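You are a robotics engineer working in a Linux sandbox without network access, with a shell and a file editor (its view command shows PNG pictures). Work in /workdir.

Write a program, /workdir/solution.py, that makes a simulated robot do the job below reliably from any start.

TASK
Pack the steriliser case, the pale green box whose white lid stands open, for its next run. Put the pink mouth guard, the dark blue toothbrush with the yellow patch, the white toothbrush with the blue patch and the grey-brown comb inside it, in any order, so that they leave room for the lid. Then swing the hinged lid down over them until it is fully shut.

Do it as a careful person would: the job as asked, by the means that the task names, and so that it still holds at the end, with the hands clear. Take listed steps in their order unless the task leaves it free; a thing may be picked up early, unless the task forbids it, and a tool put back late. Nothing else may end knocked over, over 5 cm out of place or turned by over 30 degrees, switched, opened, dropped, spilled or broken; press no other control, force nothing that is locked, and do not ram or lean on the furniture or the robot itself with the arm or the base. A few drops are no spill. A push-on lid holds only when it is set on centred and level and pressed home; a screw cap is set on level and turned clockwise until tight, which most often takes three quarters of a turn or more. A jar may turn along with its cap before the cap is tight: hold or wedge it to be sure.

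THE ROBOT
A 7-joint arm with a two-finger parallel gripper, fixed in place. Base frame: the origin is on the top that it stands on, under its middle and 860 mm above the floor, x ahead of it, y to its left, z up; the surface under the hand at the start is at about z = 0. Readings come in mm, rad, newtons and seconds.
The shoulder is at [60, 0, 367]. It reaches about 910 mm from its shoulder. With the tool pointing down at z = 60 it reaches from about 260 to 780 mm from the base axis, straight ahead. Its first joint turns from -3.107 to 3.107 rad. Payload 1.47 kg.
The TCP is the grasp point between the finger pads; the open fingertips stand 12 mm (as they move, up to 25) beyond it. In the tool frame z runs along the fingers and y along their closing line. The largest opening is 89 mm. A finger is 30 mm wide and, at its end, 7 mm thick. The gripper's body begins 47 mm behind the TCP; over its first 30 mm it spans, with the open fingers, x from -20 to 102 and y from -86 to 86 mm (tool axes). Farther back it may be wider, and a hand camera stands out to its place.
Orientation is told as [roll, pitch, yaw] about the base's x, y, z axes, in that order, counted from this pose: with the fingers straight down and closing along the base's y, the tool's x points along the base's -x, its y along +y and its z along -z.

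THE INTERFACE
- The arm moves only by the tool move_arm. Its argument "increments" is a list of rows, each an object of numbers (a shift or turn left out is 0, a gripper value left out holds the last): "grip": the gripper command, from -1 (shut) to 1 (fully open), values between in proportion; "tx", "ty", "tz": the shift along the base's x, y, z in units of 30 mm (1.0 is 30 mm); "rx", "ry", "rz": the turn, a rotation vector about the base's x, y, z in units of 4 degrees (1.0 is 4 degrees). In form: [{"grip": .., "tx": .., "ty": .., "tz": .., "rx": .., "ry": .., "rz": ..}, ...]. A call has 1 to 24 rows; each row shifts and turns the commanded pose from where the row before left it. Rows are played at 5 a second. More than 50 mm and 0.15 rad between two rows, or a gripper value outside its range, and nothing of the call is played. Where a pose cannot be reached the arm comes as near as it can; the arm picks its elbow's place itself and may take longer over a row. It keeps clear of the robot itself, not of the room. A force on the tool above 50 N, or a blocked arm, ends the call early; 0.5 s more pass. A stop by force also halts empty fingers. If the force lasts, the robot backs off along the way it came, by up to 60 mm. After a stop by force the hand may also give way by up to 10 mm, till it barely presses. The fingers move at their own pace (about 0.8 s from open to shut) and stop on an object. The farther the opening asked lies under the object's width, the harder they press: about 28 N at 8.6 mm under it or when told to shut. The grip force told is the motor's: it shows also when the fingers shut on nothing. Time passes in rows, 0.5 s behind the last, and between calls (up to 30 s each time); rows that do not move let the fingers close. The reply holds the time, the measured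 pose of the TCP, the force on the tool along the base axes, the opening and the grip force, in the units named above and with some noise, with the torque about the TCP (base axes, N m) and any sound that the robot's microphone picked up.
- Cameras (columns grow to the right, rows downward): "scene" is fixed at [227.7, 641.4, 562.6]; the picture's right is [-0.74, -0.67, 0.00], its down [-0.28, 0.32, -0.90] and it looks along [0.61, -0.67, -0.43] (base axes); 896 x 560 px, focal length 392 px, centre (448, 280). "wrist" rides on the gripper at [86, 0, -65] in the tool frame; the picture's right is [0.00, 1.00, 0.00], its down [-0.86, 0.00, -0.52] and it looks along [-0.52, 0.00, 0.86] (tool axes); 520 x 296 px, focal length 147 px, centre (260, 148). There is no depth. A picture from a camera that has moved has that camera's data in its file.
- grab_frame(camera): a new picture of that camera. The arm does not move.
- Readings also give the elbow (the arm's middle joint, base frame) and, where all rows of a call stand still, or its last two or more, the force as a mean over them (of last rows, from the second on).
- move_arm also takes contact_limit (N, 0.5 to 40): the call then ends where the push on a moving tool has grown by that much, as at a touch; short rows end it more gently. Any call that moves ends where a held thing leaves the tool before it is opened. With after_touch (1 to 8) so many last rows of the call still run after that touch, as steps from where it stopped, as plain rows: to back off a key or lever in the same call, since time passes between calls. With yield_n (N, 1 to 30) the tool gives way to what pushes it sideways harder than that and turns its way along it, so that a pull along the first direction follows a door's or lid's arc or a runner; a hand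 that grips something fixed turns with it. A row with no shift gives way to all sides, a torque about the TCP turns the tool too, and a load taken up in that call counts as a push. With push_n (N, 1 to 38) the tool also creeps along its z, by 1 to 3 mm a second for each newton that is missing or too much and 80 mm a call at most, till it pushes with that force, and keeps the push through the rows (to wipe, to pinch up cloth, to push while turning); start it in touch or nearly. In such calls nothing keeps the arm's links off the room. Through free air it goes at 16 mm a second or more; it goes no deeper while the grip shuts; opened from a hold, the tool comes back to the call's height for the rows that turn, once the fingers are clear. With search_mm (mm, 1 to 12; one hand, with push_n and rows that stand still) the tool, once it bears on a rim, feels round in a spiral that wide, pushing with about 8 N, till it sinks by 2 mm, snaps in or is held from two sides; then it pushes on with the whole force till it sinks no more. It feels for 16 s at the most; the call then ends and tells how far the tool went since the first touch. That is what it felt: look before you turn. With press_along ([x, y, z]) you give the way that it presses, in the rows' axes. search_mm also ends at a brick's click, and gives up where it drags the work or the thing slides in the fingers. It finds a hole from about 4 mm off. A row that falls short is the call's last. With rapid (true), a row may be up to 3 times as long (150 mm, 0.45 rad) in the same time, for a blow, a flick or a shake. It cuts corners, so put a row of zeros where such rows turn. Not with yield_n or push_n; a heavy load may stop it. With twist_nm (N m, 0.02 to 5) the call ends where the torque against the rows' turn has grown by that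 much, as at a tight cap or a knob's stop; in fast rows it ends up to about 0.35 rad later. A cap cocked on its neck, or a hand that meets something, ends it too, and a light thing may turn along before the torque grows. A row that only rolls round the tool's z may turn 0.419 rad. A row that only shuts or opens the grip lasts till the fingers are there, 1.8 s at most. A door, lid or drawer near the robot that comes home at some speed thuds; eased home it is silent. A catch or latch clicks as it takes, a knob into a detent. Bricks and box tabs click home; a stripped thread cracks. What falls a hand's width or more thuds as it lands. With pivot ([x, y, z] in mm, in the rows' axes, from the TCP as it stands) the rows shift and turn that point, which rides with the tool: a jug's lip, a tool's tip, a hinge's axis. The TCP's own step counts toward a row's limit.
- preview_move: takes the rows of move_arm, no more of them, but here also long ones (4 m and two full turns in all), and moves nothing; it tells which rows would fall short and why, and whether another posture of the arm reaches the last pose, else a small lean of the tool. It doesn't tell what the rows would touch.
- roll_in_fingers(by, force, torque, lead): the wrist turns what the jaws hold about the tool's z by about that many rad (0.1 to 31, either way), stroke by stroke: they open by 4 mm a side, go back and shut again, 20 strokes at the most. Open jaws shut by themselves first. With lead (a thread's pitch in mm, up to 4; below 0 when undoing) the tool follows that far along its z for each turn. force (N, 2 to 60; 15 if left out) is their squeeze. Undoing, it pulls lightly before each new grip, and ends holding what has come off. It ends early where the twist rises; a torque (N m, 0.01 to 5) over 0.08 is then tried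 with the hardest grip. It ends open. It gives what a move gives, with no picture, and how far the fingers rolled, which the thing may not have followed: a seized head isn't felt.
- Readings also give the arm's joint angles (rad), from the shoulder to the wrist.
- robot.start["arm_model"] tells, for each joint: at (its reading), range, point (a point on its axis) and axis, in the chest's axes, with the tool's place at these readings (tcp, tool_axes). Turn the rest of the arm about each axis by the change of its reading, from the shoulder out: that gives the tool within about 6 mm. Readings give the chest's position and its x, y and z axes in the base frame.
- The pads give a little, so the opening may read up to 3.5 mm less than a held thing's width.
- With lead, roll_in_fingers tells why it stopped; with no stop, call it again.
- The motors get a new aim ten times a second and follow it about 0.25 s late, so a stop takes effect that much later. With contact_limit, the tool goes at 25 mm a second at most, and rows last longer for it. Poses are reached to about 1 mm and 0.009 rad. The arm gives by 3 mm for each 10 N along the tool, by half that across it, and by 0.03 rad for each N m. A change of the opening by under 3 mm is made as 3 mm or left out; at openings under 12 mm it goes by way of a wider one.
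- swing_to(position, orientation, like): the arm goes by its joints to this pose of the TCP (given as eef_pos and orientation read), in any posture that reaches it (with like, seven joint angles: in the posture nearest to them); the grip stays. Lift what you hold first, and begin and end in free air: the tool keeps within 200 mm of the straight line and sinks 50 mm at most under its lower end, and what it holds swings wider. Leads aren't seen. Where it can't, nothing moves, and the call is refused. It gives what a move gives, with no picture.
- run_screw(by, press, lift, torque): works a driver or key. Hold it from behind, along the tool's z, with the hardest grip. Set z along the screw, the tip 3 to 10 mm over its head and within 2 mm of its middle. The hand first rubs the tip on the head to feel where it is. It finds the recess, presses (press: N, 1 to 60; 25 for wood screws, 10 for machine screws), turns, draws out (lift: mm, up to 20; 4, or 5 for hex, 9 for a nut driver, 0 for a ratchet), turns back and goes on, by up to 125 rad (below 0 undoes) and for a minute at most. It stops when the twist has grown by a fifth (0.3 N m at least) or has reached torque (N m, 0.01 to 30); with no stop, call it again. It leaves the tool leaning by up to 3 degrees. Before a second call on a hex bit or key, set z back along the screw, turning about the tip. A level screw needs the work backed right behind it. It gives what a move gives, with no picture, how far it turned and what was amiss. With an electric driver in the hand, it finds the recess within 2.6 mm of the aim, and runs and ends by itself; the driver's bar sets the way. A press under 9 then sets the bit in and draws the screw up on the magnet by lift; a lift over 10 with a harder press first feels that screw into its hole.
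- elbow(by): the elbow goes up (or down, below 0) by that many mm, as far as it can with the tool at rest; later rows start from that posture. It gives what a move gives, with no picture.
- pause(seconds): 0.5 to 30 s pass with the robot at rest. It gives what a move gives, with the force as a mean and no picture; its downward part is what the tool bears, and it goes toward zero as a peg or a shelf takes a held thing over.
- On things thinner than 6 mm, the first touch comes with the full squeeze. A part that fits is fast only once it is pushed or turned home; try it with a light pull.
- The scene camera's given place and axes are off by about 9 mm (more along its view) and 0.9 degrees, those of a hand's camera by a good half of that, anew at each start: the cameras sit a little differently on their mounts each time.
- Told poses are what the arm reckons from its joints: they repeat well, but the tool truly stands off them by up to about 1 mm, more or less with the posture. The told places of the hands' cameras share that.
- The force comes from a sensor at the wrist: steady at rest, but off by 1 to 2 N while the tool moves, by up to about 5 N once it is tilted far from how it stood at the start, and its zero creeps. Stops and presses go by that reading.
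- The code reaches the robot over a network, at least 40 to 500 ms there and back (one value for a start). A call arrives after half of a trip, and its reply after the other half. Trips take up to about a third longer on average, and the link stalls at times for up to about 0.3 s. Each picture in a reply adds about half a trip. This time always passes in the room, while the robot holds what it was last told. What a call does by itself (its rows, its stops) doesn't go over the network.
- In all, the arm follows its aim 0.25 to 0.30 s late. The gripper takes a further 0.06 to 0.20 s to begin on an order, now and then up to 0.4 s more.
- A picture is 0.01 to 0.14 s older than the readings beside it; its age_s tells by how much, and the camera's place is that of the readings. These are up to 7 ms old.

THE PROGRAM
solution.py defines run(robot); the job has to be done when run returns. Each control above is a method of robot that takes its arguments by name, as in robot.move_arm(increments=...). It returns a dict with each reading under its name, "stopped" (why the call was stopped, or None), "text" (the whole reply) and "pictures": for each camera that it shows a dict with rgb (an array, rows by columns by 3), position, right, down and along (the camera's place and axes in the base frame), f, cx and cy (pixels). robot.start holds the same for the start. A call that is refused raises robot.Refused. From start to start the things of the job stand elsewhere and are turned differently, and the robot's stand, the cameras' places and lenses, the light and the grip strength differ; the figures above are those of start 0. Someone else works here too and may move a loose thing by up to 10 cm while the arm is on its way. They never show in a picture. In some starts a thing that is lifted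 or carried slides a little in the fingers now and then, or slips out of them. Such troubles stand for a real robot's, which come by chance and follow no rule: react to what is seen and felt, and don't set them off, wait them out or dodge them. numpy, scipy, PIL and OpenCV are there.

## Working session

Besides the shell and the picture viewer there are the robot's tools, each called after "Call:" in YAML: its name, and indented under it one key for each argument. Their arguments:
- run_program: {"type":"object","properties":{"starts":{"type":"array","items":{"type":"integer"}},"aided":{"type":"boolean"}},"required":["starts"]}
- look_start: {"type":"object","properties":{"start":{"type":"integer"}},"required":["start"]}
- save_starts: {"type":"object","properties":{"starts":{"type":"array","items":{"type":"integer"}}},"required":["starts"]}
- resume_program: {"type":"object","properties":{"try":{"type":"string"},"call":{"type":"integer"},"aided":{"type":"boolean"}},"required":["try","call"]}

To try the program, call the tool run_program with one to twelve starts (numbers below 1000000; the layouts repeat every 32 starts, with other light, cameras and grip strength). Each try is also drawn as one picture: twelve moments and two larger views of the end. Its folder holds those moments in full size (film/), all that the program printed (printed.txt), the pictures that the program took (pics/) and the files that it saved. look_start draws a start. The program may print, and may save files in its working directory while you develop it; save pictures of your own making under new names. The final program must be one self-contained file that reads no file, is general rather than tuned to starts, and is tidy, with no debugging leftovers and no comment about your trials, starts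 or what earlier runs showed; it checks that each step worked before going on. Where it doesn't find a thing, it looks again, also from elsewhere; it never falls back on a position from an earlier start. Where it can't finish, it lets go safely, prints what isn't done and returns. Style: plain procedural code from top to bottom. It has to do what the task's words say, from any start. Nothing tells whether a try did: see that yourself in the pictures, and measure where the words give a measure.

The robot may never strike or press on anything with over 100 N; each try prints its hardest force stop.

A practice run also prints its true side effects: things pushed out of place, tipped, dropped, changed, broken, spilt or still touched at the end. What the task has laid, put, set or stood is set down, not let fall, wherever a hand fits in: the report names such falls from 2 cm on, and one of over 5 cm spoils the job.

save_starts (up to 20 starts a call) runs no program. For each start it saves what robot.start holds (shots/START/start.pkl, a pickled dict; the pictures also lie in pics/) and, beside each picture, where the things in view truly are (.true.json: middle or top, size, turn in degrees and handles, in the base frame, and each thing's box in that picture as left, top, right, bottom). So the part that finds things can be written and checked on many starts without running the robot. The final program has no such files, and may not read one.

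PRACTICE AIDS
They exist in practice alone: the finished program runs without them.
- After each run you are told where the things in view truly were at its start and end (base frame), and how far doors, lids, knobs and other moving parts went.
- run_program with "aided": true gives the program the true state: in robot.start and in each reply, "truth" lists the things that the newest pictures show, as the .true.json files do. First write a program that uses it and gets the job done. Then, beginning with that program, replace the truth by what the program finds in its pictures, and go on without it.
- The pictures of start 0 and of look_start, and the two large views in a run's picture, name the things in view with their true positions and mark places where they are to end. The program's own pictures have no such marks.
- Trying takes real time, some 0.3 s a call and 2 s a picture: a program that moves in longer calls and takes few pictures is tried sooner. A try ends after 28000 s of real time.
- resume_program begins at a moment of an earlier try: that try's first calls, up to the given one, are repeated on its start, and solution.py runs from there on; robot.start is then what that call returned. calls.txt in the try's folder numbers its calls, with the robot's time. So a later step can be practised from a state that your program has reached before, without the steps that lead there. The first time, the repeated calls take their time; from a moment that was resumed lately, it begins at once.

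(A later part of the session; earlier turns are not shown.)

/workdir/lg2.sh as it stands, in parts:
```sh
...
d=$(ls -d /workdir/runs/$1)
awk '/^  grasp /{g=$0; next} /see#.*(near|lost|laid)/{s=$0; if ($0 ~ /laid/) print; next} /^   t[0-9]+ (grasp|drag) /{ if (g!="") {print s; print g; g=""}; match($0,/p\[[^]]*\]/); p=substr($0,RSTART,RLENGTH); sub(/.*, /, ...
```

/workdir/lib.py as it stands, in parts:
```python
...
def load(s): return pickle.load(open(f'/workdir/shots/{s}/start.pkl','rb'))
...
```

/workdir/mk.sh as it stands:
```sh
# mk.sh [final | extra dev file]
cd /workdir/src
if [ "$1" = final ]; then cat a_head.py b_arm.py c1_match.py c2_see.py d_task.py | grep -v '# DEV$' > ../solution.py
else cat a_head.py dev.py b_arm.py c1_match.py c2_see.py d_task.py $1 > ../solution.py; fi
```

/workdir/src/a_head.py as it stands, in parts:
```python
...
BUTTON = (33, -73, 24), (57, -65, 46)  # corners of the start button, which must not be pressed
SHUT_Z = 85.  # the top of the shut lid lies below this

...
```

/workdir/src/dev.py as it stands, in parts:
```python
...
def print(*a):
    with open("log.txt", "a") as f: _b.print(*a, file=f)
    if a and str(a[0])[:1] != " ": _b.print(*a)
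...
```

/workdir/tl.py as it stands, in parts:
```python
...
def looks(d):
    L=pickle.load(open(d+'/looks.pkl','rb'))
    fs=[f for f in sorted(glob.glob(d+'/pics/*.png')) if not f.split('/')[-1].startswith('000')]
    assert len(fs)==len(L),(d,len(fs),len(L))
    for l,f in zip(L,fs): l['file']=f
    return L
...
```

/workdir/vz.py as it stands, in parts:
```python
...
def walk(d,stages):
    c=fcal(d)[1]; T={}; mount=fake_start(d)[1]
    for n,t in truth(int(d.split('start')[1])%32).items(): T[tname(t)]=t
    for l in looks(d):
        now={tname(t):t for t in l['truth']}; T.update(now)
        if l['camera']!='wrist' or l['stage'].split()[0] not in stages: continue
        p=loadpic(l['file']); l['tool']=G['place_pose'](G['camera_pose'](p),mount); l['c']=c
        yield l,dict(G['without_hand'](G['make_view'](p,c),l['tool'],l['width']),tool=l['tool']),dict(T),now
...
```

Call:
run_program:
  starts: [42,11,14,15,48,17,18,19,20,22,23,24]
  aided: true

```text
start 42: the program ran to its end; ended at 361 s after 151 calls; force stops 0; side effects: none; picture: runs/023_start42/film.png
truly, at the start (base frame, mm): mouth guard middle [236.0, 219.0, 6.0], turned -36.0 degrees; UV steriliser middle [409.0, 192.0, 35.0], turned -127.0 degrees; toothbrush middle [383.0, 314.0, 6.0], turned -47.0 degrees; toothbrush middle [315.0, 334.0, 6.0], turned -47.0 degrees; comb middle [426.0, 515.0, 3.0], turned 88.0 degrees; UV steriliser lid middle [474.0, 142.0, 145.0], turned to 100.0 degrees (shut 0.0, open 105.0); UV steriliser start button middle [328.0, 197.0, 35.0], slid to -0.0 (shut 0.0, open 3.0); UV steriliser cord middle [472.0, 122.0, 43.0]; UV steriliser plug middle [476.0, 83.0, 22.0], turned -136.0 degrees; gold ring middle [573.0, 304.0,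 3.0], turned -135.0 degrees; red gel nail stand middle [339.0, 14.0, 13.0], turned -135.0 degrees; brass hoop middle [629.0, 233.0, 3.0], turned -135.0 degrees
truly, at the end (base frame, mm): UV steriliser middle [409.0, 192.0, 35.0], turned -127.0 degrees; UV steriliser lid middle [404.0, 196.0, 76.0], turned to -0.0 degrees (shut 0.0, open 105.0); UV steriliser start button middle [329.0, 197.0, 35.0], slid to -0.0 (shut 0.0, open 3.0); UV steriliser cord middle [473.0, 121.0, 44.0]; UV steriliser plug middle [476.0, 83.0, 22.0], turned -136.0 degrees; red gel nail stand middle [339.0, 14.0, 13.0], turned -135.0 degrees; gold ring middle [573.0, 304.0, 3.0], turned -135.0 degrees; brass hoop middle [629.0, 233.0, 3.0], turned -135.0 degrees; teal gel nail stand middle [233.0, -21.0, 13.0], turned -135.0 degrees; silver bangle middle [679.0, 325.0, 4.0], turned -135.0 degrees; water jug middle [643.0, 474.0, 73.0], turned 115.0 degrees; ultrasonic bath start button middle [741.0, 270.0, 55.0], slid to -0.0 (shut 0.0, open 3.0); nail lamp start button middle [438.0, -184.0, 94.0], slid to -0.0 (shut 0.0, open 3.0)
truly, parts that move: UV steriliser lid turns from 0 (shut) to 105 (open) degrees: 100 at the start, -0 to 100.4 on the way, -0 at the end; UV steriliser start button slides from 0 (shut) to 3 (open) mm: -0 at the start, -0 to -0 on the way, -0 at the end; ultrasonic bath start button slides from 0 (shut) to 3 (open) mm: -0 at the start, -0 to -0 on the way, -0 at the end; nail lamp start button slides from 0 (shut) to 3 (open) mm: -0 at the start, -0 to -0 on the way, -0 at the end; ultrasonic bath lid turns from 0 (shut) to 105 (open) degrees: -0 at the start, -0 to -0 on the way, -0 at the end
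The case is packed and its lid is shut.

start 11: the program ran to its end; ended at 338 s after 147 calls; force stops 0; side effects: none; picture: runs/023_start11/film.png
truly, at the start (base frame, mm): mouth guard middle [267.0, 84.0, 6.0], turned -34.0 degrees; UV steriliser middle [472.0, -302.0, 39.0], turned -85.0 degrees; toothbrush middle [542.0, -49.0, 6.0], turned -92.0 degrees; toothbrush middle [509.0, 13.0, 6.0], turned -92.0 degrees; comb middle [702.0, 8.0, 3.0], turned -91.0 degrees; UV steriliser lid middle [557.0, -291.0, 148.0], turned to 102.4 degrees (shut 0.0, open 105.0); nail lamp start button middle [230.0, -440.0, 94.0], slid to -0.0 (shut 0.0, open 3.0); red gel nail stand middle [300.0, -230.0, 13.0], turned 180.0 degrees; teal gel nail stand middle [200.0, -180.0, 13.0], turned 180.0 degrees; nail polish bottle middle [120.0, -270.0, 36.0], turned 180.0 degrees; nail polish bottle middle [100.0, -210.0, 36.0], turned -160.0 degrees; nail lamp middle [230.0, -438.0, 46.0], turned 180.0 degrees; wax tin middle [0.0, -220.0, 35.0], turned 180.0 degrees; face wash bottle middle [130.0, -550.0, 659.0], turned 180.0 degrees
truly, at the end (base frame, mm): UV steriliser middle [474.0, -300.0, 39.0], turned -87.0 degrees; UV steriliser lid middle [468.0, -299.0, 80.0], turned to -0.0 degrees (shut 0.0, open 105.0); UV steriliser cord middle [515.0, -384.0, 18.0]; UV steriliser plug middle [449.0, -480.0, 21.0], turned 168.0 degrees; nail lamp start button middle [230.0, -440.0, 94.0], slid to -0.0 (shut 0.0, open 3.0); red gel nail stand middle [300.0, -230.0, 13.0], turned 180.0 degrees; nail lamp middle [230.0, -438.0, 46.0], turned 180.0 degrees; brass hoop middle [660.0, -280.0, 3.0], turned 180.0 degrees; teal gel nail stand middle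 [200.0, -180.0, 13.0], turned 180.0 degrees; gold ring middle [670.0, -190.0, 3.0], turned 180.0 degrees; ultrasonic bath start button middle [765.0, -333.0, 55.0], slid to -0.0 (shut 0.0, open 3.0); nail polish bottle middle [120.0, -270.0, 36.0], turned 180.0 degrees; ultrasonic bath lid middle [800.0, -423.0, 114.0], turned to -0.0 degrees (shut 0.0, open 105.0); nail polish bottle middle [100.0, -210.0, 36.0], turned -160.0 degrees; silver bangle middle [760.0, -250.0, 4.0], turned 180.0 degrees; ultrasonic bath middle [800.0, -419.0, 55.0], turned 180.0 degrees
truly, parts that move: UV steriliser lid turns from 0 (shut) to 105 (open) degrees: 102.4 at the start, -0 to 104.1 on the way, -0 at the end; nail lamp start button slides from 0 (shut) to 3 (open) mm: -0 at the start, -0 to -0 on the way, -0 at the end; UV steriliser start button slides from 0 (shut) to 3 (open) mm: -0 at the start, -0 to -0 on the way, -0 at the end; ultrasonic bath start button slides from 0 (shut) to 3 (open) mm: -0 at the start, -0 to -0 on the way, -0 at the end; ultrasonic bath lid turns from 0 (shut) to 105 (open) degrees: -0 at the start, -0 to -0 on the way, -0 at the end; nail drawer slides from 0 (shut) to 400 (open) mm: 0 at the start, 0 to 0 on the way, 0 at the end; battery drawer slides from 0 (shut) to 400 (open) mm: 0 at the start, 0 to 0 on the way, 0 at the end
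The case is packed and its lid is shut.

start 14: the program ran to its end; ended at 308 s after 147 calls; force stops 0; side effects: none; picture: runs/023_start14/film.png
truly, at the start (base frame, mm): mouth guard middle [315.0, -22.0, 6.0], turned 69.0 degrees; UV steriliser middle [562.0, -221.0, 35.0], turned -172.0 degrees; toothbrush middle [592.0, -49.0, 6.0], turned -92.0 degrees; toothbrush middle [559.0, 13.0, 6.0], turned -92.0 degrees; comb middle [419.0, 80.0, 3.0], turned -22.0 degrees; UV steriliser lid middle [574.0, -303.0, 145.0], turned to 100.0 degrees (shut 0.0, open 105.0); UV steriliser start button middle [508.0, -161.0, 35.0], slid to -0.0 (shut 0.0, open 3.0); red gel nail stand middle [350.0, -230.0, 13.0], turned 180.0 degrees; teal gel nail stand middle [250.0, -180.0, 13.0], turned 180.0 degrees
truly, at the end (base frame, mm): UV steriliser middle [562.0, -222.0, 35.0], turned -172.0 degrees; UV steriliser lid middle [561.0, -215.0, 76.0], turned to -0.0 degrees (shut 0.0, open 105.0); UV steriliser start button middle [508.0, -162.0, 35.0], slid to -0.0 (shut 0.0, open 3.0); UV steriliser cord middle [541.0, -365.0, 16.0]; gold ring middle [720.0, -190.0, 3.0], turned 180.0 degrees; brass hoop middle [710.0, -280.0, 3.0], turned 180.0 degrees; red gel nail stand middle [350.0, -230.0, 13.0], turned 180.0 degrees; ultrasonic bath start button middle [815.0, -333.0, 55.0], slid to -0.0 (shut 0.0, open 3.0); silver bangle middle [810.0, -250.0, 4.0], turned 180.0 degrees; UV steriliser plug middle [500.0, -470.0, 22.0], turned 180.0 degrees; water jug middle [890.0, -120.0, 73.0], turned 70.0 degrees; teal gel nail stand middle [250.0, -180.0, 13.0], turned 180.0 degrees; ultrasonic bath lid middle [850.0, -423.0, 114.0], turned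 to -0.0 degrees (shut 0.0, open 105.0); nail lamp start button middle [280.0, -440.0, 94.0], slid to -0.0 (shut 0.0, open 3.0); ultrasonic bath middle [850.0, -419.0, 55.0], turned 180.0 degrees; nail lamp middle [280.0, -438.0, 46.0], turned 180.0 degrees
truly, parts that move: UV steriliser lid turns from 0 (shut) to 105 (open) degrees: 100 at the start, -0 to 100.3 on the way, -0 at the end; UV steriliser start button slides from 0 (shut) to 3 (open) mm: -0 at the start, -0 to -0 on the way, -0 at the end; nail lamp start button slides from 0 (shut) to 3 (open) mm: -0 at the start, -0 to -0 on the way, -0 at the end; ultrasonic bath start button slides from 0 (shut) to 3 (open) mm: -0 at the start, -0 to -0 on the way, -0 at the end; ultrasonic bath lid turns from 0 (shut) to 105 (open) degrees: -0 at the start, -0 to -0 on the way, -0 at the end; nail drawer slides from 0 (shut) to 400 (open) mm: 0 at the start, 0 to 0 on the way, 0 at the end; wax warmer dial turns from 0 (shut) to 240 (open) degrees: 0 at the start, 0 to 0 on the way, 0 at the end; battery drawer slides from 0 (shut) to 400 (open) mm: 0 at the start, 0 to 0 on the way, 0 at the end
The case is packed and its lid is shut.

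start 15: the program ran to its end; ended at 368 s after 146 calls; force stops 0; side effects: none; picture: runs/023_start15/film.png
truly, at the start (base frame, mm): mouth guard middle [261.0, -26.0, 6.0], turned 134.0 degrees; UV steriliser middle [539.0, -349.0, 35.0], turned 179.0 degrees; toothbrush middle [593.0, -49.0, 6.0], turned -92.0 degrees; toothbrush middle [559.0, 14.0, 6.0], turned -92.0 degrees; comb middle [505.0, 95.0, 3.0], turned -4.0 degrees; UV steriliser lid middle [537.0, -432.0, 145.0], turned to 100.1 degrees (shut 0.0, open 105.0)
truly, at the end (base frame, mm): UV steriliser middle [539.0, -349.0, 35.0], turned 179.0 degrees; UV steriliser lid middle [539.0, -343.0, 76.0], turned to -0.0 degrees (shut 0.0, open 105.0); UV steriliser start button middle [496.0, -281.0, 35.0], slid to -0.0 (shut 0.0, open 3.0); UV steriliser plug middle [500.0, -470.0, 22.0], turned 180.0 degrees; UV steriliser cord middle [514.0, -448.0, 10.0]; brass hoop middle [710.0, -280.0, 3.0], turned -180.0 degrees; red gel nail stand middle [350.0, -230.0, 13.0], turned -180.0 degrees; nail lamp start button middle [280.0, -440.0, 94.0], slid to -0.0 (shut 0.0, open 3.0); gold ring middle [720.0, -190.0, 3.0], turned -180.0 degrees; ultrasonic bath start button middle [815.0, -333.0, 55.0], slid to -0.0 (shut 0.0, open 3.0); ultrasonic bath lid middle [850.0, -423.0, 114.0], turned to -0.0 degrees (shut 0.0, open 105.0); nail lamp middle [280.0, -438.0, 46.0], turned -180.0 degrees; silver bangle middle [810.0, -250.0, 4.0], turned 180.0 degrees; ultrasonic bath middle [850.0, -419.0, 55.0], turned -180.0 degrees; teal gel nail stand middle [250.0, -180.0, 13.0], turned -180.0 degrees; ultrasonic bath plug middle [800.0, -614.0, 130.0], turned -180.0 degrees
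truly, parts that move: UV steriliser lid turns from 0 (shut) to 105 (open) degrees: 100.1 at the start, -0 to 100.4 on the way, -0 at the end; UV steriliser start button slides from 0 (shut) to 3 (open) mm: -0 at the start, -0 to -0 on the way, -0 at the end; nail lamp start button slides from 0 (shut) to 3 (open) mm: -0 at the start, -0 to -0 on the way, -0 at the end; ultrasonic bath start button slides from 0 (shut) to 3 (open) mm: -0 at the start, -0 to -0 on the way, -0 at the end; ultrasonic bath lid turns from 0 (shut) to 105 (open) degrees: -0 at the start, -0 to -0 on the way, -0 at the end; nail drawer slides from 0 (shut) to 400 (open) mm: 0 at the start, 0 to 0 on the way, 0 at the end; wax warmer dial turns from 0 (shut) to 240 (open) degrees: 0 at the start, 0 to 0 on the way, 0 at the end; battery drawer slides from 0 (shut) to 400 (open) mm: 0 at the start, 0 to 0 on the way, 0 at the end
The case is packed and its lid is shut.

start 48: the program ran to its end; ended at 339 s after 148 calls; force stops 0; side effects: none; picture: runs/023_start48/film.png
truly, at the start (base frame, mm): mouth guard middle [208.0, 327.0, 6.0], turned 110.0 degrees; UV steriliser middle [481.0, 69.0, 39.0], turned 126.0 degrees; toothbrush middle [383.0, 314.0, 6.0], turned -47.0 degrees; toothbrush middle [315.0, 334.0, 6.0], turned -47.0 degrees; comb middle [492.0, 347.0, 3.0], turned -139.0 degrees; UV steriliser lid middle [411.0, 17.0, 144.0], turned to 98.5 degrees (shut 0.0, open 105.0)
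truly, at the end (base frame, mm): UV steriliser middle [482.0, 71.0, 38.0], turned 127.0 degrees; UV steriliser lid middle [486.0, 76.0, 79.0], turned to -0.0 degrees (shut 0.0, open 105.0); UV steriliser cord middle [516.0, 25.0, 21.0]; UV steriliser plug middle [611.0, -42.0, 21.0], turned -135.0 degrees; red gel nail stand middle [339.0, 14.0, 13.0], turned -135.0 degrees; brass hoop middle [629.0, 233.0, 3.0], turned -135.0 degrees; nail lamp start button middle [438.0, -184.0, 94.0], slid to -0.0 (shut 0.0, open 3.0); gold ring middle [573.0, 304.0, 3.0], turned -135.0 degrees; ultrasonic bath start button middle [741.0, 270.0, 55.0], slid to -0.0 (shut 0.0, open 3.0); nail lamp middle [437.0, -182.0, 46.0], turned -135.0 degrees; ultrasonic bath lid middle [829.0, 231.0, 114.0], turned to -0.0 degrees (shut 0.0, open 105.0); silver bangle middle [679.0, 325.0, 4.0], turned -135.0 degrees; teal gel nail stand middle [233.0, -21.0, 13.0], turned -135.0 degrees; ultrasonic bath middle [826.0, 235.0, 55.0], turned -135.0 degrees; nail polish bottle middle [240.0, -141.0, 36.0], turned -135.0 degrees; ultrasonic bath plug middle [929.0, 61.0, 130.0], turned -135.0 degrees
truly, parts that move: UV steriliser lid turns from 0 (shut) to 105 (open) degrees: 98.5 at the start, -0 to 100.7 on the way, -0 at the end; UV steriliser start button slides from 0 (shut) to 3 (open) mm: -0 at the start, -0 to -0 on the way, -0 at the end; nail lamp start button slides from 0 (shut) to 3 (open) mm: -0 at the start, -0 to -0 on the way, -0 at the end; ultrasonic bath start button slides from 0 (shut) to 3 (open) mm: -0 at the start, -0 to -0 on the way, -0 at the end; ultrasonic bath lid turns from 0 (shut) to 105 (open) degrees: -0 at the start, -0 to -0 on the way, -0 at the end
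The case is packed and its lid is shut.

start 17: the program ran to its end; ended at 336 s after 151 calls; force stops 0; side effects: none; picture: runs/023_start17/film.png
truly, at the start (base frame, mm): mouth guard middle [301.0, 177.0, 6.0], turned 74.0 degrees; UV steriliser middle [481.0, 156.0, 35.0], turned -135.0 degrees; toothbrush middle [383.0, 314.0, 6.0], turned -47.0 degrees; toothbrush middle [315.0, 334.0, 6.0], turned -47.0 degrees; comb middle [494.0, 346.0, 3.0], turned 34.0 degrees; UV steriliser lid middle [539.0, 97.0, 145.0], turned to 100.1 degrees (shut 0.0, open 105.0); nail lamp start button middle [438.0, -184.0, 94.0], slid to -0.0 (shut 0.0, open 3.0); nail lamp middle [437.0, -182.0, 46.0], turned -135.0 degrees; nail lamp plug middle [526.0, -342.0, 130.0], turned -135.0 degrees; UV steriliser plug middle [615.0, -49.0, 22.0], turned -135.0 degrees; UV steriliser cord middle [571.0, 47.0, 16.0]; red gel nail stand middle [339.0, 14.0, 13.0], turned -135.0 degrees
truly, at the end (base frame, mm): UV steriliser middle [483.0, 154.0, 35.0], turned -135.0 degrees; UV steriliser lid middle [478.0, 159.0, 76.0], turned to -0.0 degrees (shut 0.0, open 105.0); UV steriliser start button middle [403.0, 169.0, 35.0], slid to -0.0 (shut 0.0, open 3.0); UV steriliser cord middle [573.0, 46.0, 16.0]; gold ring middle [573.0, 304.0, 3.0], turned -135.0 degrees; brass hoop middle [629.0, 233.0, 3.0], turned -135.0 degrees; red gel nail stand middle [339.0, 14.0, 13.0], turned -135.0 degrees; ultrasonic bath start button middle [741.0, 270.0, 55.0], slid to -0.0 (shut 0.0, open 3.0); UV steriliser plug middle [616.0, -50.0, 22.0], turned -135.0 degrees; silver bangle middle [679.0, 325.0, 4.0], turned -135.0 degrees; teal gel nail stand middle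 [233.0, -21.0, 13.0], turned -135.0 degrees; water jug middle [643.0, 474.0, 73.0], turned 115.0 degrees; nail lamp start button middle [438.0, -184.0, 94.0], slid to -0.0 (shut 0.0, open 3.0); ultrasonic bath lid middle [829.0, 231.0, 114.0], turned to -0.0 degrees (shut 0.0, open 105.0); nail lamp middle [437.0, -182.0, 46.0], turned -135.0 degrees; ultrasonic bath middle [826.0, 235.0, 55.0], turned -135.0 degrees
truly, parts that move: UV steriliser lid turns from 0 (shut) to 105 (open) degrees: 100.1 at the start, -0 to 100.4 on the way, -0 at the end; nail lamp start button slides from 0 (shut) to 3 (open) mm: -0 at the start, -0 to -0 on the way, -0 at the end; UV steriliser start button slides from 0 (shut) to 3 (open) mm: -0 at the start, -0 to -0 on the way, -0 at the end; wax warmer dial turns from 0 (shut) to 240 (open) degrees: 0 at the start, 0 to 0 on the way, 0 at the end; ultrasonic bath start button slides from 0 (shut) to 3 (open) mm: -0 at the start, -0 to -0 on the way, -0 at the end; ultrasonic bath lid turns from 0 (shut) to 105 (open) degrees: -0 at the start, -0 to -0 on the way, -0 at the end
The case is packed and its lid is shut.

start 18: the program ran to its end; ended at 372 s after 148 calls; force stops 0; side effects: none; picture: runs/023_start18/film.png
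truly, at the start (base frame, mm): mouth guard middle [255.0, 42.0, 6.0], turned 73.0 degrees; UV steriliser middle [469.0, -274.0, 35.0], turned -86.0 degrees; toothbrush middle [492.0, -49.0, 6.0], turned -92.0 degrees; toothbrush middle [459.0, 13.0, 6.0], turned -92.0 degrees; comb middle [372.0, 117.0, 3.0], turned 14.0 degrees; UV steriliser lid middle [551.0, -268.0, 145.0], turned to 100.1 degrees (shut 0.0, open 105.0); red gel nail stand middle [250.0, -230.0, 13.0], turned 180.0 degrees; gold ring middle [620.0, -190.0, 3.0], turned 180.0 degrees; brass hoop middle [610.0, -280.0, 3.0], turned 180.0 degrees; teal gel nail stand middle [150.0, -180.0, 13.0], turned 180.0 degrees; nail lamp start button middle [180.0, -440.0, 94.0], slid to -0.0 (shut 0.0, open 3.0); ultrasonic bath start button middle [715.0, -333.0, 55.0], slid to -0.0 (shut 0.0, open 3.0)
truly, at the end (base frame, mm): UV steriliser middle [470.0, -274.0, 35.0], turned -85.0 degrees; UV steriliser lid middle [464.0, -275.0, 76.0], turned to -0.0 degrees (shut 0.0, open 105.0); UV steriliser cord middle [564.0, -311.0, 26.0]; UV steriliser plug middle [576.0, -353.0, 22.0], turned 180.0 degrees; red gel nail stand middle [250.0, -230.0, 13.0], turned 180.0 degrees; brass hoop middle [610.0, -280.0, 3.0], turned 180.0 degrees; gold ring middle [620.0, -190.0, 3.0], turned 180.0 degrees; nail lamp start button middle [180.0, -440.0, 94.0], slid to -0.0 (shut 0.0, open 3.0); ultrasonic bath start button middle [715.0, -333.0, 55.0], slid to -0.0 (shut 0.0, open 3.0); nail lamp middle [180.0, -438.0, 46.0], turned 180.0 degrees; ultrasonic bath lid middle [750.0, -423.0, 114.0], turned to -0.0 degrees (shut 0.0, open 105.0); silver bangle middle [710.0, -250.0, 4.0], turned 180.0 degrees;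 teal gel nail stand middle [150.0, -180.0, 13.0], turned 180.0 degrees; ultrasonic bath middle [750.0, -419.0, 55.0], turned 180.0 degrees; nail polish bottle middle [70.0, -270.0, 36.0], turned 180.0 degrees; water jug middle [790.0, -120.0, 73.0], turned 70.0 degrees
truly, parts that move: UV steriliser lid turns from 0 (shut) to 105 (open) degrees: 100.1 at the start, -0 to 105 on the way, -0 at the end; nail lamp start button slides from 0 (shut) to 3 (open) mm: -0 at the start, -0 to -0 on the way, -0 at the end; ultrasonic bath start button slides from 0 (shut) to 3 (open) mm: -0 at the start, -0 to -0 on the way, -0 at the end; ultrasonic bath lid turns from 0 (shut) to 105 (open) degrees: -0 at the start, -0 to -0 on the way, -0 at the end; nail drawer slides from 0 (shut) to 400 (open) mm: 0 at the start, 0 to 0 on the way, 0 at the end; UV steriliser start button slides from 0 (shut) to 3 (open) mm: -0 at the start, -0 to -0 on the way, -0 at the end; battery drawer slides from 0 (shut) to 400 (open) mm: 0 at the start, 0 to 0 on the way, 0 at the end
The case is packed and its lid is shut.

start 19: the program ran to its end; ended at 376 s after 168 calls; force stops 0; side effects: none; picture: runs/023_start19/film.png
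truly, at the start (base frame, mm): mouth guard middle [227.0, 226.0, 6.0], turned 156.0 degrees; UV steriliser middle [530.0, 132.0, 35.0], turned 144.0 degrees; toothbrush middle [383.0, 314.0, 6.0], turned -47.0 degrees; toothbrush middle [315.0, 334.0, 6.0], turned -47.0 degrees; comb middle [218.0, 367.0, 3.0], turned -65.0 degrees; UV steriliser lid middle [482.0, 64.0, 145.0], turned to 100.1 degrees (shut 0.0, open 105.0); UV steriliser start button middle [533.0, 212.0, 35.0], slid to -0.0 (shut 0.0, open 3.0); gold ring middle [573.0, 304.0, 3.0], turned -135.0 degrees; red gel nail stand middle [339.0, 14.0, 13.0], turned -135.0 degrees; UV steriliser cord middle [516.0, 21.0, 18.0]; brass hoop middle [629.0, 233.0, 3.0], turned -135.0 degrees; water jug middle [643.0, 474.0, 73.0], turned 115.0 degrees
truly, at the end (base frame, mm): UV steriliser middle [530.0, 131.0, 35.0], turned 144.0 degrees; UV steriliser lid middle [534.0, 137.0, 76.0], turned to -0.0 degrees (shut 0.0, open 105.0); UV steriliser start button middle [533.0, 212.0, 35.0], slid to -0.0 (shut 0.0, open 3.0); brass hoop middle [629.0, 233.0, 3.0], turned -135.0 degrees; UV steriliser cord middle [516.0, 21.0, 18.0]; gold ring middle [573.0, 304.0, 3.0], turned -135.0 degrees; ultrasonic bath start button middle [741.0, 270.0, 55.0], slid to -0.0 (shut 0.0, open 3.0); ultrasonic bath lid middle [829.0, 231.0, 114.0], turned to -0.0 degrees (shut 0.0, open 105.0); UV steriliser plug middle [615.0, -49.0, 22.0], turned -135.0 degrees; silver bangle middle [679.0, 325.0, 4.0], turned -135.0 degrees; ultrasonic bath middle [826.0, 234.0, 55.0], turned -135.0 degrees; red gel nail stand middle [339.0, 14.0, 13.0], turned -135.0 degrees; water jug middle [643.0, 474.0, 73.0], turned 115.0 degrees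; nail lamp start button middle [438.0, -184.0, 94.0], slid to -0.0 (shut 0.0, open 3.0); nail lamp middle [437.0, -182.0, 46.0], turned -135.0 degrees
truly, parts that move: UV steriliser lid turns from 0 (shut) to 105 (open) degrees: 100.1 at the start, -0 to 100.4 on the way, -0 at the end; UV steriliser start button slides from 0 (shut) to 3 (open) mm: -0 at the start, -0 to -0 on the way, -0 at the end; ultrasonic bath start button slides from 0 (shut) to 3 (open) mm: -0 at the start, -0 to -0 on the way, -0 at the end; nail lamp start button slides from 0 (shut) to 3 (open) mm: -0 at the start, -0 to -0 on the way, -0 at the end; ultrasonic bath lid turns from 0 (shut) to 105 (open) degrees: -0 at the start, -0 to -0 on the way, -0 at the end
The comb slipped out of the fingers.
The case is packed and its lid is shut.

start 20: the program ran to its end; ended at 355 s after 150 calls; force stops 0; side effects: none; picture: runs/023_start20/film.png
truly, at the start (base frame, mm): mouth guard middle [136.0, 260.0, 6.0], turned 175.0 degrees; UV steriliser middle [475.0, 88.0, 35.0], turned -113.0 degrees; toothbrush middle [348.0, 278.0, 6.0], turned -47.0 degrees; toothbrush middle [280.0, 299.0, 6.0], turned -47.0 degrees; comb middle [389.0, 512.0, 3.0], turned 175.0 degrees; UV steriliser lid middle [551.0, 55.0, 145.0], turned to 100.0 degrees (shut 0.0, open 105.0); nail lamp start button middle [403.0, -219.0, 94.0], slid to -0.0 (shut 0.0, open 3.0); nail lamp middle [402.0, -218.0, 46.0], turned -135.0 degrees; nail lamp plug middle [491.0, -378.0, 130.0], turned -135.0 degrees; UV steriliser plug middle [580.0, -85.0, 22.0], turned -135.0 degrees; UV steriliser cord middle [542.0, -1.0, 16.0]; UV steriliser start button middle [396.0, 73.0,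 35.0], slid to -0.0 (shut 0.0, open 3.0); red gel nail stand middle [304.0, -21.0, 13.0], turned -135.0 degrees; nail lamp cord middle [475.0, -338.0, 29.0]; nail polish bottle middle [205.0, -177.0, 36.0], turned -135.0 degrees; teal gel nail stand middle [198.0, -57.0, 13.0], turned -135.0 degrees
truly, at the end (base frame, mm): UV steriliser middle [475.0, 88.0, 35.0], turned -113.0 degrees; UV steriliser lid middle [469.0, 90.0, 76.0], turned to -0.0 degrees (shut 0.0, open 105.0); UV steriliser start button middle [396.0, 73.0, 35.0], slid to -0.0 (shut 0.0, open 3.0); UV steriliser cord middle [542.0, -1.0, 16.0]; red gel nail stand middle [304.0, -21.0, 13.0], turned -135.0 degrees; brass hoop middle [594.0, 198.0, 3.0], turned -135.0 degrees; gold ring middle [537.0, 269.0, 3.0], turned -135.0 degrees; UV steriliser plug middle [580.0, -85.0, 22.0], turned -135.0 degrees; ultrasonic bath start button middle [706.0, 235.0, 55.0], slid to -0.0 (shut 0.0, open 3.0); nail lamp start button middle [403.0, -219.0, 94.0], slid to -0.0 (shut 0.0, open 3.0); silver bangle middle [643.0, 290.0, 4.0], turned -135.0 degrees; teal gel nail stand middle [198.0, -57.0, 13.0], turned -135.0 degrees; nail lamp middle [402.0, -218.0, 46.0], turned -135.0 degrees; ultrasonic bath lid middle [794.0, 196.0, 114.0], turned to -0.0 degrees (shut 0.0, open 105.0); water jug middle [608.0, 439.0, 73.0], turned 115.0 degrees; ultrasonic bath middle [791.0, 199.0, 55.0], turned -135.0 degrees
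truly, parts that move: UV steriliser lid turns from 0 (shut) to 105 (open) degrees: 100 at the start, -0 to 100.3 on the way, -0 at the end; nail lamp start button slides from 0 (shut) to 3 (open) mm: -0 at the start, -0 to -0 on the way, -0 at the end; UV steriliser start button slides from 0 (shut) to 3 (open) mm: -0 at the start, -0 to -0 on the way, -0 at the end; ultrasonic bath start button slides from 0 (shut) to 3 (open) mm: -0 at the start, -0 to -0 on the way, -0 at the end; ultrasonic bath lid turns from 0 (shut) to 105 (open) degrees: -0 at the start, -0 to -0 on the way, -0 at the end
The case is packed and its lid is shut.

start 22: the program ran to its end; ended at 351 s after 152 calls; force stops 0; side effects: none; picture: runs/023_start22/film.png
truly, at the start (base frame, mm): mouth guard middle [304.0, 200.0, 6.0], turned 113.0 degrees; UV steriliser middle [513.0, 102.0, 35.0], turned -165.0 degrees; toothbrush middle [383.0, 314.0, 6.0], turned -47.0 degrees; toothbrush middle [315.0, 334.0, 6.0], turned -47.0 degrees; comb middle [157.0, 293.0, 3.0], turned -59.0 degrees; UV steriliser lid middle [534.0, 22.0, 145.0], turned to 100.1 degrees (shut 0.0, open 105.0); UV steriliser start button middle [453.0, 155.0, 35.0], slid to -0.0 (shut 0.0, open 3.0)
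truly, at the end (base frame, mm): UV steriliser middle [515.0, 100.0, 35.0], turned -166.0 degrees; UV steriliser lid middle [513.0, 107.0, 76.0], turned to -0.0 degrees (shut 0.0, open 105.0); UV steriliser start button middle [455.0, 154.0, 35.0], slid to -0.0 (shut 0.0, open 3.0); UV steriliser cord middle [562.0, 9.0, 35.0]; brass hoop middle [629.0, 233.0, 3.0], turned -135.0 degrees; gold ring middle [573.0, 304.0, 3.0], turned -135.0 degrees; UV steriliser plug middle [615.0, -49.0, 22.0], turned -135.0 degrees; red gel nail stand middle [339.0, 14.0, 13.0], turned -135.0 degrees; ultrasonic bath start button middle [741.0, 270.0, 55.0], slid to -0.0 (shut 0.0, open 3.0); silver bangle middle [679.0, 325.0, 4.0], turned -135.0 degrees; ultrasonic bath lid middle [829.0, 231.0, 114.0], turned to -0.0 degrees (shut 0.0, open 105.0); nail lamp start button middle [438.0, -184.0, 94.0], slid to -0.0 (shut 0.0, open 3.0); nail lamp middle [437.0, -182.0, 46.0], turned -135.0 degrees; ultrasonic bath middle [826.0, 234.0, 55.0], turned -135.0 degrees; teal gel nail stand middle [233.0, -21.0, 13.0], turned -135.0 degrees
truly, parts that move: UV steriliser lid turns from 0 (shut) to 105 (open) degrees: 100.1 at the start, -0 to 105 on the way, -0 at the end; UV steriliser start button slides from 0 (shut) to 3 (open) mm: -0 at the start, -0 to -0 on the way, -0 at the end; ultrasonic bath start button slides from 0 (shut) to 3 (open) mm: -0 at the start, -0 to -0 on the way, -0 at the end; nail lamp start button slides from 0 (shut) to 3 (open) mm: -0 at the start, -0 to -0 on the way, -0 at the end; ultrasonic bath lid turns from 0 (shut) to 105 (open) degrees: -0 at the start, -0 to -0 on the way, -0 at the end
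The case is packed and its lid is shut.

start 23: the program ran to its end; ended at 368 s after 171 calls; force stops 0; side effects: comb was dropped, not set down; comb was let fall 5 cm into its place; picture: runs/023_start23/film.png
truly, at the start (base frame, mm): mouth guard middle [279.0, 75.0, 6.0], turned 28.0 degrees; UV steriliser middle [508.0, 119.0, 35.0], turned 91.0 degrees; toothbrush middle [383.0, 314.0, 6.0], turned -47.0 degrees; toothbrush middle [315.0, 334.0, 6.0], turned -47.0 degrees; comb middle [359.0, 461.0, 3.0], turned 52.0 degrees; UV steriliser lid middle [425.0, 117.0, 145.0], turned to 100.2 degrees (shut 0.0, open 105.0); make-up remover bottle middle [700.0, -78.0, 674.0], turned -135.0 degrees; nail lamp start button middle [438.0, -184.0, 94.0], slid to -0.0 (shut 0.0, open 3.0); sonic fluid bottle middle [760.0, -18.0, 666.0], turned -142.0 degrees; nail lamp middle [437.0, -182.0, 46.0], turned -135.0 degrees; UV steriliser plug middle [403.0, 60.0, 20.0], turned -137.0 degrees; red gel nail stand middle [339.0, 14.0, 13.0], turned -135.0 degrees
truly, at the end (base frame, mm): UV steriliser middle [506.0, 119.0, 35.0], turned 92.0 degrees; UV steriliser lid middle [512.0, 119.0, 76.0], turned to -0.0 degrees (shut 0.0, open 105.0); UV steriliser cord middle [425.0, 71.0, 14.0]; UV steriliser plug middle [403.0, 60.0, 20.0], turned -138.0 degrees; brass hoop middle [629.0, 233.0, 3.0], turned -135.0 degrees; gold ring middle [573.0, 304.0, 3.0], turned -135.0 degrees; ultrasonic bath start button middle [741.0, 270.0, 55.0], slid to -0.0 (shut 0.0, open 3.0); ultrasonic bath lid middle [829.0, 231.0, 114.0], turned to -0.0 degrees (shut 0.0, open 105.0); red gel nail stand middle [339.0, 14.0, 13.0], turned -135.0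 degrees; silver bangle middle [679.0, 325.0, 4.0], turned -135.0 degrees; nail lamp start button middle [438.0, -184.0, 94.0], slid to -0.0 (shut 0.0, open 3.0); ultrasonic bath middle [826.0, 235.0, 55.0], turned -135.0 degrees; nail lamp middle [437.0, -182.0, 46.0], turned -135.0 degrees; ultrasonic bath plug middle [929.0, 61.0, 130.0], turned -135.0 degrees; water jug middle [643.0, 474.0, 73.0], turned 115.0 degrees; teal gel nail stand middle [233.0, -21.0, 13.0], turned -135.0 degrees
truly, parts that move: UV steriliser lid turns from 0 (shut) to 105 (open) degrees: 100.2 at the start, -0 to 103.2 on the way, -0 at the end; nail lamp start button slides from 0 (shut) to 3 (open) mm: -0 at the start, -0 to -0 on the way, -0 at the end; wax warmer dial turns from 0 (shut) to 240 (open) degrees: 0 at the start, 0 to 0 on the way, 0 at the end; ultrasonic bath start button slides from 0 (shut) to 3 (open) mm: -0 at the start, -0 to -0 on the way, -0 at the end; ultrasonic bath lid turns from 0 (shut) to 105 (open) degrees: -0 at the start, -0 to -0 on the way, -0 at the end; UV steriliser start button slides from 0 (shut) to 3 (open) mm: -0 at the start, -0 to -0 on the way, -0 at the end
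The comb slipped out of the fingers.
Not done: the comb fell into the case instead of being set down.
The case is packed and its lid is shut.

start 24: the program ran to its end; ended at 398 s after 180 calls; force stops 0; side effects: none; picture: runs/023_start24/film.png
truly, at the start (base frame, mm): mouth guard middle [186.0, 203.0, 6.0], turned 46.0 degrees; UV steriliser middle [481.0, 156.0, 35.0], turned -135.0 degrees; toothbrush middle [383.0, 314.0, 6.0], turned -47.0 degrees; toothbrush middle [315.0, 334.0, 6.0], turned -47.0 degrees; comb middle [449.0, 558.0, 3.0], turned 139.0 degrees; UV steriliser lid middle [539.0, 97.0, 145.0], turned to 100.1 degrees (shut 0.0, open 105.0)
truly, at the end (base frame, mm): UV steriliser middle [481.0, 156.0, 35.0], turned -135.0 degrees; UV steriliser lid middle [476.0, 160.0, 76.0], turned to -0.0 degrees (shut 0.0, open 105.0); UV steriliser cord middle [571.0, 47.0, 16.0]; gold ring middle [573.0, 304.0, 3.0], turned -135.0 degrees; brass hoop middle [629.0, 233.0, 3.0], turned -135.0 degrees; red gel nail stand middle [339.0, 14.0, 13.0], turned -135.0 degrees; ultrasonic bath start button middle [741.0, 270.0, 55.0], slid to -0.0 (shut 0.0, open 3.0); UV steriliser plug middle [615.0, -49.0, 22.0], turned -135.0 degrees; silver bangle middle [679.0, 325.0, 4.0], turned -135.0 degrees; teal gel nail stand middle [233.0, -21.0, 13.0], turned -135.0 degrees; water jug middle [643.0, 474.0, 73.0], turned 115.0 degrees; ultrasonic bath lid middle [829.0, 231.0, 114.0], turned to -0.0 degrees (shut 0.0, open 105.0); nail lamp middle [437.0, -182.0, 46.0], turned -135.0 degrees; ultrasonic bath middle [826.0, 235.0, 55.0], turned -135.0 degrees
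truly, parts that move: UV steriliser lid turns from 0 (shut) to 105 (open) degrees: 100.1 at the start, -0 to 100.3 on the way, -0 at the end; UV steriliser start button slides from 0 (shut) to 3 (open) mm: -0 at the start, -0 to -0 on the way, -0 at the end; ultrasonic bath start button slides from 0 (shut) to 3 (open) mm: -0 at the start, -0 to -0 on the way, -0 at the end; nail lamp start button slides from 0 (shut) to 3 (open) mm: -0 at the start, -0 to -0 on the way, -0 at the end; ultrasonic bath lid turns from 0 (shut) to 105 (open) degrees: -0 at the start, -0 to -0 on the way, -0 at the end
The comb slipped out of the fingers.
The case is packed and its lid is shut.
```

```bash
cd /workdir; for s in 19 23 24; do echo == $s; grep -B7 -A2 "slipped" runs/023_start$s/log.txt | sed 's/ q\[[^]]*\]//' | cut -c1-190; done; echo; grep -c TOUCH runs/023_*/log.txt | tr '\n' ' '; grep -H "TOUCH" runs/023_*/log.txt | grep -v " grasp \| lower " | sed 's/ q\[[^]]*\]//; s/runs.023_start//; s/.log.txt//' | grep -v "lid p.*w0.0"
```

```text
== 19
   t38 grasp comb p[217, 368, 24] e1.2 w36.0 F[-0.3, 0.1, 0.3]  TOUCH
   t40 grasp comb p[217, 368, 25] e0.4 w30.1 F[-0.4, 0.0, 0.0]  
   t42 grasp comb p[217, 368, 65] e0.6 w30.1 F[-0.4, -0.3, -0.3]  
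  release comb (180, 0, 0, [0.0, -7.0, 42.0], 3, 25, 3)
  way [[217.0, 368.0, 127.0], [545.0, 151.0, 127.0], [545.0, 151.0, 127.0], [545.0, 151.0, 127.0]]
   t44 carry comb p[217, 369, 128] e0.6 w30.1 F[0.0, 0.0, -0.2]  
   t53 carry comb p[397, 248, 127] e8.5 w0.0 F[-0.7, -0.1, -0.2] ['heard: thud'] STOP stopped in row 24: the held thing left the tool; the commanded pose is now the measured one
The comb slipped out of the fingers.
   t54 carry comb p[389, 254, 127] e0.3 w0.0 F[-0.3, -0.1, 0.0]  
  RETRY comb
== 23
   t41 grasp comb p[359, 461, 25] e0.5 w30.0 F[-0.1, -0.4, 3.1]  
   t43 grasp comb p[358, 461, 65] e0.5 w30.0 F[-0.1, -0.1, -0.4]  
  release comb (0, 0, 0, [-0.0, -7.0, 42.0], 3, 25, 3)
  way [[358.0, 461.0, 128.0], [549.0, 344.0, 128.0], [532.0, 119.0, 128.0], [532.0, 119.0, 128.0], [532.0, 119.0, 128.0]]
   t45 carry comb p[358, 461, 128] e0.5 w30.0 F[0.0, 0.1, -0.4]  
   t58 carry comb p[545, 277, 127] e1.2 w30.0 F[0.2, -0.1, -0.1]  
   t60 carry comb p[540, 216, 128] e97.4 w0.0 F[0.1, 0.0, 0.0]  STOP stopped in row 6: the held thing left the tool; the commanded pose is now the measured one
The comb slipped out of the fingers.
   t62 carry comb p[541, 231, 128] e0.3 w0.0 F[0.4, -0.3, -0.1]  
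  RETRY comb
== 24
   t42 grasp comb p[451, 557, 25] e2.1 w36.4 F[0.0, -0.1, 0.4]  TOUCH
   t44 grasp comb p[452, 557, 26] e0.6 w30.0 F[0.5, 0.3, 1.1]  
   t46 grasp comb p[452, 557, 64] e0.5 w30.0 F[-0.1, 0.3, -0.5]  
  release comb (180, 0, 0, [-0.0, -7.0, 43.0], 4, 25, 3)
  way [[452.0, 557.0, 130.0], [462.0, 175.0, 130.0], [462.0, 175.0, 130.0], [462.0, 175.0, 130.0]]
   t49 carry comb p[451, 557, 130] e0.5 w30.0 F[0.1, -0.2, -0.1]  
   t58 carry comb p[458, 334, 130] e64.0 w0.0 F[-0.1, -0.1, 0.0]  STOP stopped in row 19: the held thing left the tool; the commanded pose is now the measured one
The comb slipped out of the fingers.
   t60 carry comb p[456, 366, 130] e0.8 w0.0 F[-0.3, -0.3, -0.3]  
  RETRY comb

runs/023_start11/log.txt:21 runs/023_start14/log.txt:19 runs/023_start15/log.txt:18 runs/023_start17/log.txt:17 runs/023_start18/log.txt:23 runs/023_start19/log.txt:19 runs/023_start20/log.txt:18 runs/023_start22/log.txt:20 runs/023_start23/log.txt:15 runs/023_start24/log.txt:22 runs/023_start42/log.txt:18 runs/023_start48/log.txt:18 
```

View /workdir/runs/023_start23/film.png

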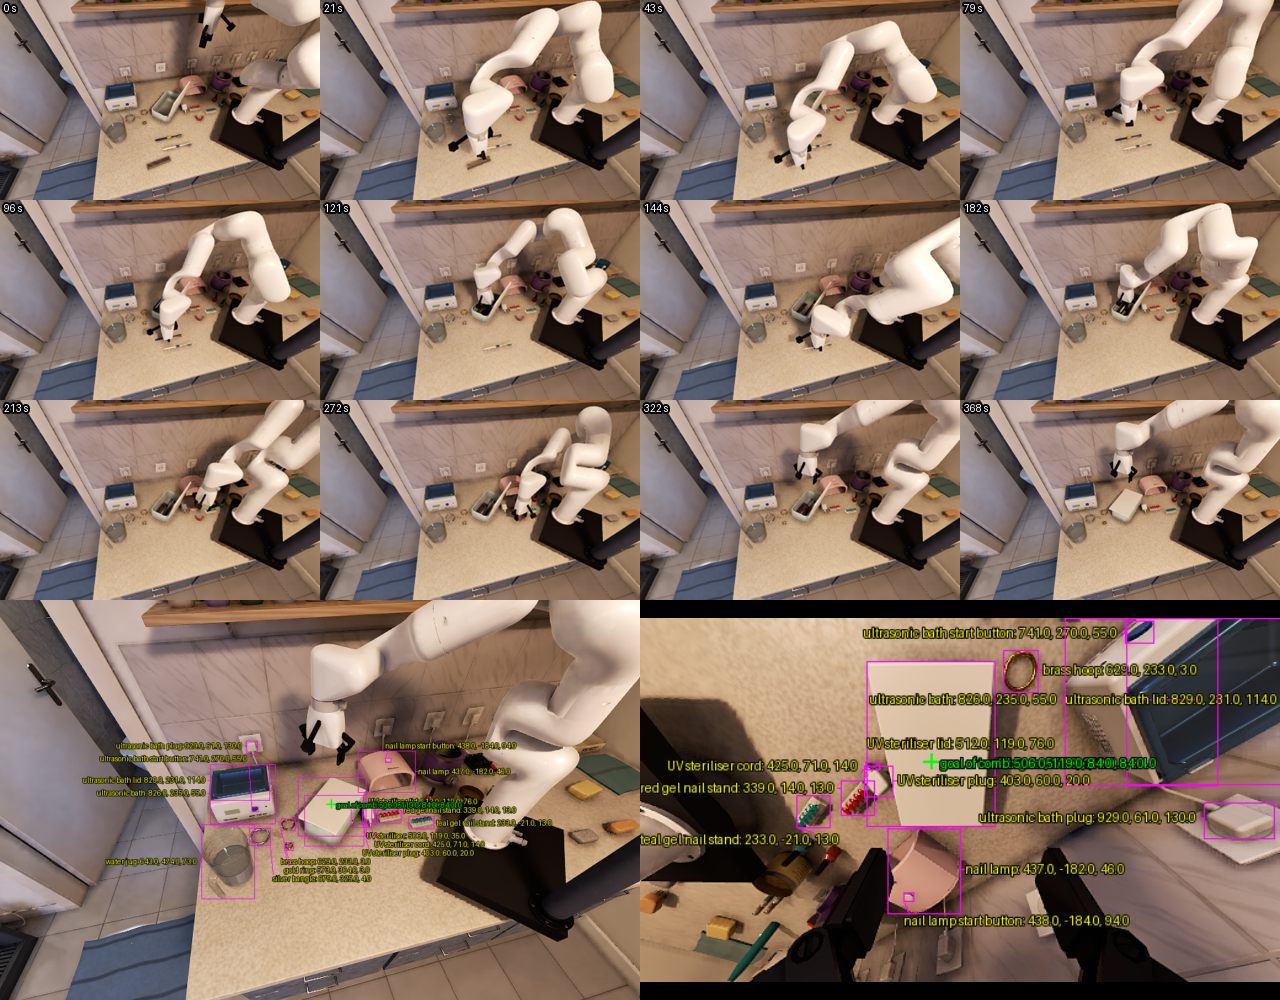

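```bash
cd /workdir && ./py - <<'E'
import pickle,glob,numpy as np
for d in sorted(glob.glob('runs/023_*')):
    L=pickle.load(open(d+'/looks.pkl','rb')); last=None; out=[]
    for i,l in enumerate(L):
        T={t['name']:t for t in l['truth']}
        if 'UV steriliser lid' in T:
            a=T['UV steriliser lid']['now']
            if last is not None and abs(a-last)>0.5: out.append((i,L[i-1]['stage'],l['stage'],round(a,1)))
            last=a
    print(d[14:],out)
E
for s in 18 22 11 23; do grep "release\|height" runs/023_start$s/log.txt | awk '/height/{print p, $0} {p=$0}'; echo; done; grep -h "lid top" runs/023_*/log.txt | cut -c10-15 | tr '\n' ' '
```

```text
11 [(5, 'carry comb', 'case', 103.1), (9, 'carry blue toothbrush', 'case', 103.8)]
14 []
15 []
17 []
18 [(5, 'carry comb', 'case', 105.0)]
19 []
20 []
22 [(6, 'carry comb', 'case', 105.0)]
23 [(8, 'carry blue toothbrush', 'case', 103.1)]
24 []
42 []
48 [(5, 'carry comb', 'case', 99.6)]
  release comb (0, 0, 0, [0.0, -7.0, 43.0], 3, 25, 3)   height 0.2
  release blue toothbrush (0, 0, 15, [18.0, 15.0, 47.0], 7, 21, 10)   height -1.7
  release white toothbrush (0, 0, -8, [15.0, -13.0, 45.0], 12, 19, 8)   height 25.5
  release mouth guard (-90, -7, 0, [22.0, -18.0, 40.0], 13, 26, 6)   height 11.5

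  release comb (180, 0, 0, [-0.0, -7.0, 43.0], 4, 25, 3)   height -0.1
  release blue toothbrush (180, 0, -15, [-16.0, 16.0, 47.0], 7, 21, 9)   height -1.3
  release white toothbrush (180, 1, 0, [-8.0, -9.0, 44.0], 8, 19, 7)   height 5.2
  release mouth guard (-120, 0, 0, [17.0, -1.0, 38.0], 11, 11, 6)   height 15.1

  release comb (180, 0, 0, [-2.0, -4.0, 43.0], 4, 28, 4)   height 0.6
  release blue toothbrush (0, 0, 15, [12.0, 16.0, 47.0], 7, 21, 10)   height 4.2
  release white toothbrush (0, 0, -8, [9.0, -13.0, 45.0], 12, 19, 8)   height 6.2
  release mouth guard (-75, -8, 0, [16.0, 9.0, 40.0], 14, 11, 6)   height 20.2

  release blue toothbrush (0, 0, 15, [11.0, 15.0, 47.0], 7, 21, 10)   height -2.0
  release white toothbrush (0, 0, 0, [11.0, -9.0, 44.0], 8, 19, 6)   height 5.3
  release mouth guard (-90, 2, 0, [31.0, 6.0, 44.0], 12, 13, 9)   height 9.6

 81.37  80.14  80.31  79.37  80.01  80.49  80.88  80.83  80.62  80.97  80.52  84.24 
```

```bash
cd /workdir && sed -i 's/^SHUT_Z = 85\./SHUT_Z = 86./' src/a_head.py && sh mk.sh final && wc solution.py && (python3 -m pyflakes solution.py; python3 -m pycodestyle --max-line-length=125 solution.py) 2>&1 | head -20; awk 'length>120{print FNR": "length}' solution.py | tr '\n' ' '; grep -n -i "dev\b\|stage\|truth\|open(\|pickle\|start [0-9]\|trial" solution.py; ./py - <<'E'
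import ast,re
src=open('/workdir/solution.py').read(); t=ast.parse(src)
names=[n.name for n in t.body if isinstance(n,ast.FunctionDef)]+[x.id for n in t.body if isinstance(n,ast.Assign) for tg in n.targets for x in ast.walk(tg) if isinstance(x,ast.Name)]
print('unused globals',[n for n in names if len(re.findall(r'\b'+n+r'\b',src))<2])
for f in t.body:
    if isinstance(f,ast.FunctionDef):
        st={x.id for x in ast.walk(f) if isinstance(x,ast.Name) and isinstance(x.ctx,ast.Store)}|{a.arg for a in f.args.args}; ld={x.id for x in ast.walk(f) if isinstance(x,ast.Name) and isinstance(x.ctx,ast.Load)}
        if st-ld-{'_'}: print(f.name,st-ld)
print([m.start() for m in re.finditer(r'\n\n\n\n',src)], [src[m.end():m.end()+30] for m in re.finditer(r'[^\n]\n\n?(?=def |# ---)',src) if not re.search(r'# ---.*$',src[:m.start()+1].split('\n')[-1])])
E
```

```text
 1224  7524 58344 solution.py
python3.13: No module named pyflakes
python3.13: No module named pycodestyle
141: 122 400: 121 455: 125 544: 122 547: 123 596: 123 614: 123 636: 121 653: 122 703: 122 742: 127 972: 124 984: 122 580:        trials = states[:, None] + mix @ moves
581:        scores = rate(trials.reshape(-1, states.shape[1]), int(3 * done)).reshape(-1, tries)
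582:        states = trials[np.arange(len(states)), scores.argmax(axis=1)]
unused globals ['run']
[] []
```

```bash
cd /workdir && awk 'length>120{print FNR": "$0}' solution.py
```

```text
141:     outline = np.vstack([np.linspace(a, b, int(np.linalg.norm(b - a) / 4) + 2)[1:] for a, b in zip(corners, corners[1:])])
400:     head, patch, butt = along_x(7 - end, 22 - end, 0, 7, 3), along_x(-11, 3, 0, 7, 4), along_x(end - 9, end - 4, 0, 6, 2)
455:     tubes, ends = both_sides(along_x(-80, 80, TUBE_Y, TUBE_Z, 9)), np.vstack(both_sides(along_x(-85, 85, TUBE_Y, TUBE_Z, 2)))
544:         fit = np.tanh(cue["allowance"] + middle - np.where(shown[1:] < shown[1:].max(axis=0), -np.inf, sides).max(axis=0))
547:         fit = np.tanh(cue["gain"] * (field[..., 0] * (u * u - v * v) + field[..., 1] * 2 * u * v) / (u * u + v * v + 1e-9))
596:     peak = free * (blur(quality * free, 1.6) / (blur(free, 1.6) + 1e-4) - blur(quality * free, 7) / (blur(free, 7) + 1e-4))
614:         return match(view, "fingers", (tool[0] - shifts @ view["pose"][1].T, np.tile(tool[1], (len(shifts), 1, 1))), level)
636:     rough = [np.r_[state, 101 * DEG] for state in likely_states(view, "case", 0., 6)] + [case["state"] for case in known]
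653:         leaning = [state + rise * nearer + pitch * tilts[0] for rise, pitch in ((0, 0), (1, -1), (1, 1), (3, -3), (3, 3))]
703:                 score += np.interp(strayed, [40, 200, 400], [0.11, 0, -0.2]) + 0.08 * inside * within_walls(job, known[0])
742:         return awkwardness(job, pose) + 300 * cramped + 60 * (not in_sight(job, pose, spot)) + apart(pose, (spot, pose[1])) / 5
972:     return max(shifts, key=lambda shift: min(70, clearance(column + shift, fixed_boxes(job))) - 0.6 * np.linalg.norm(shift))
984:         for heading, lean, behind in itertools.product((-90, 90, -70, 70, -110, 110), (0, 15, 27, 36), (13, 9, 6, 2, -6)):
```

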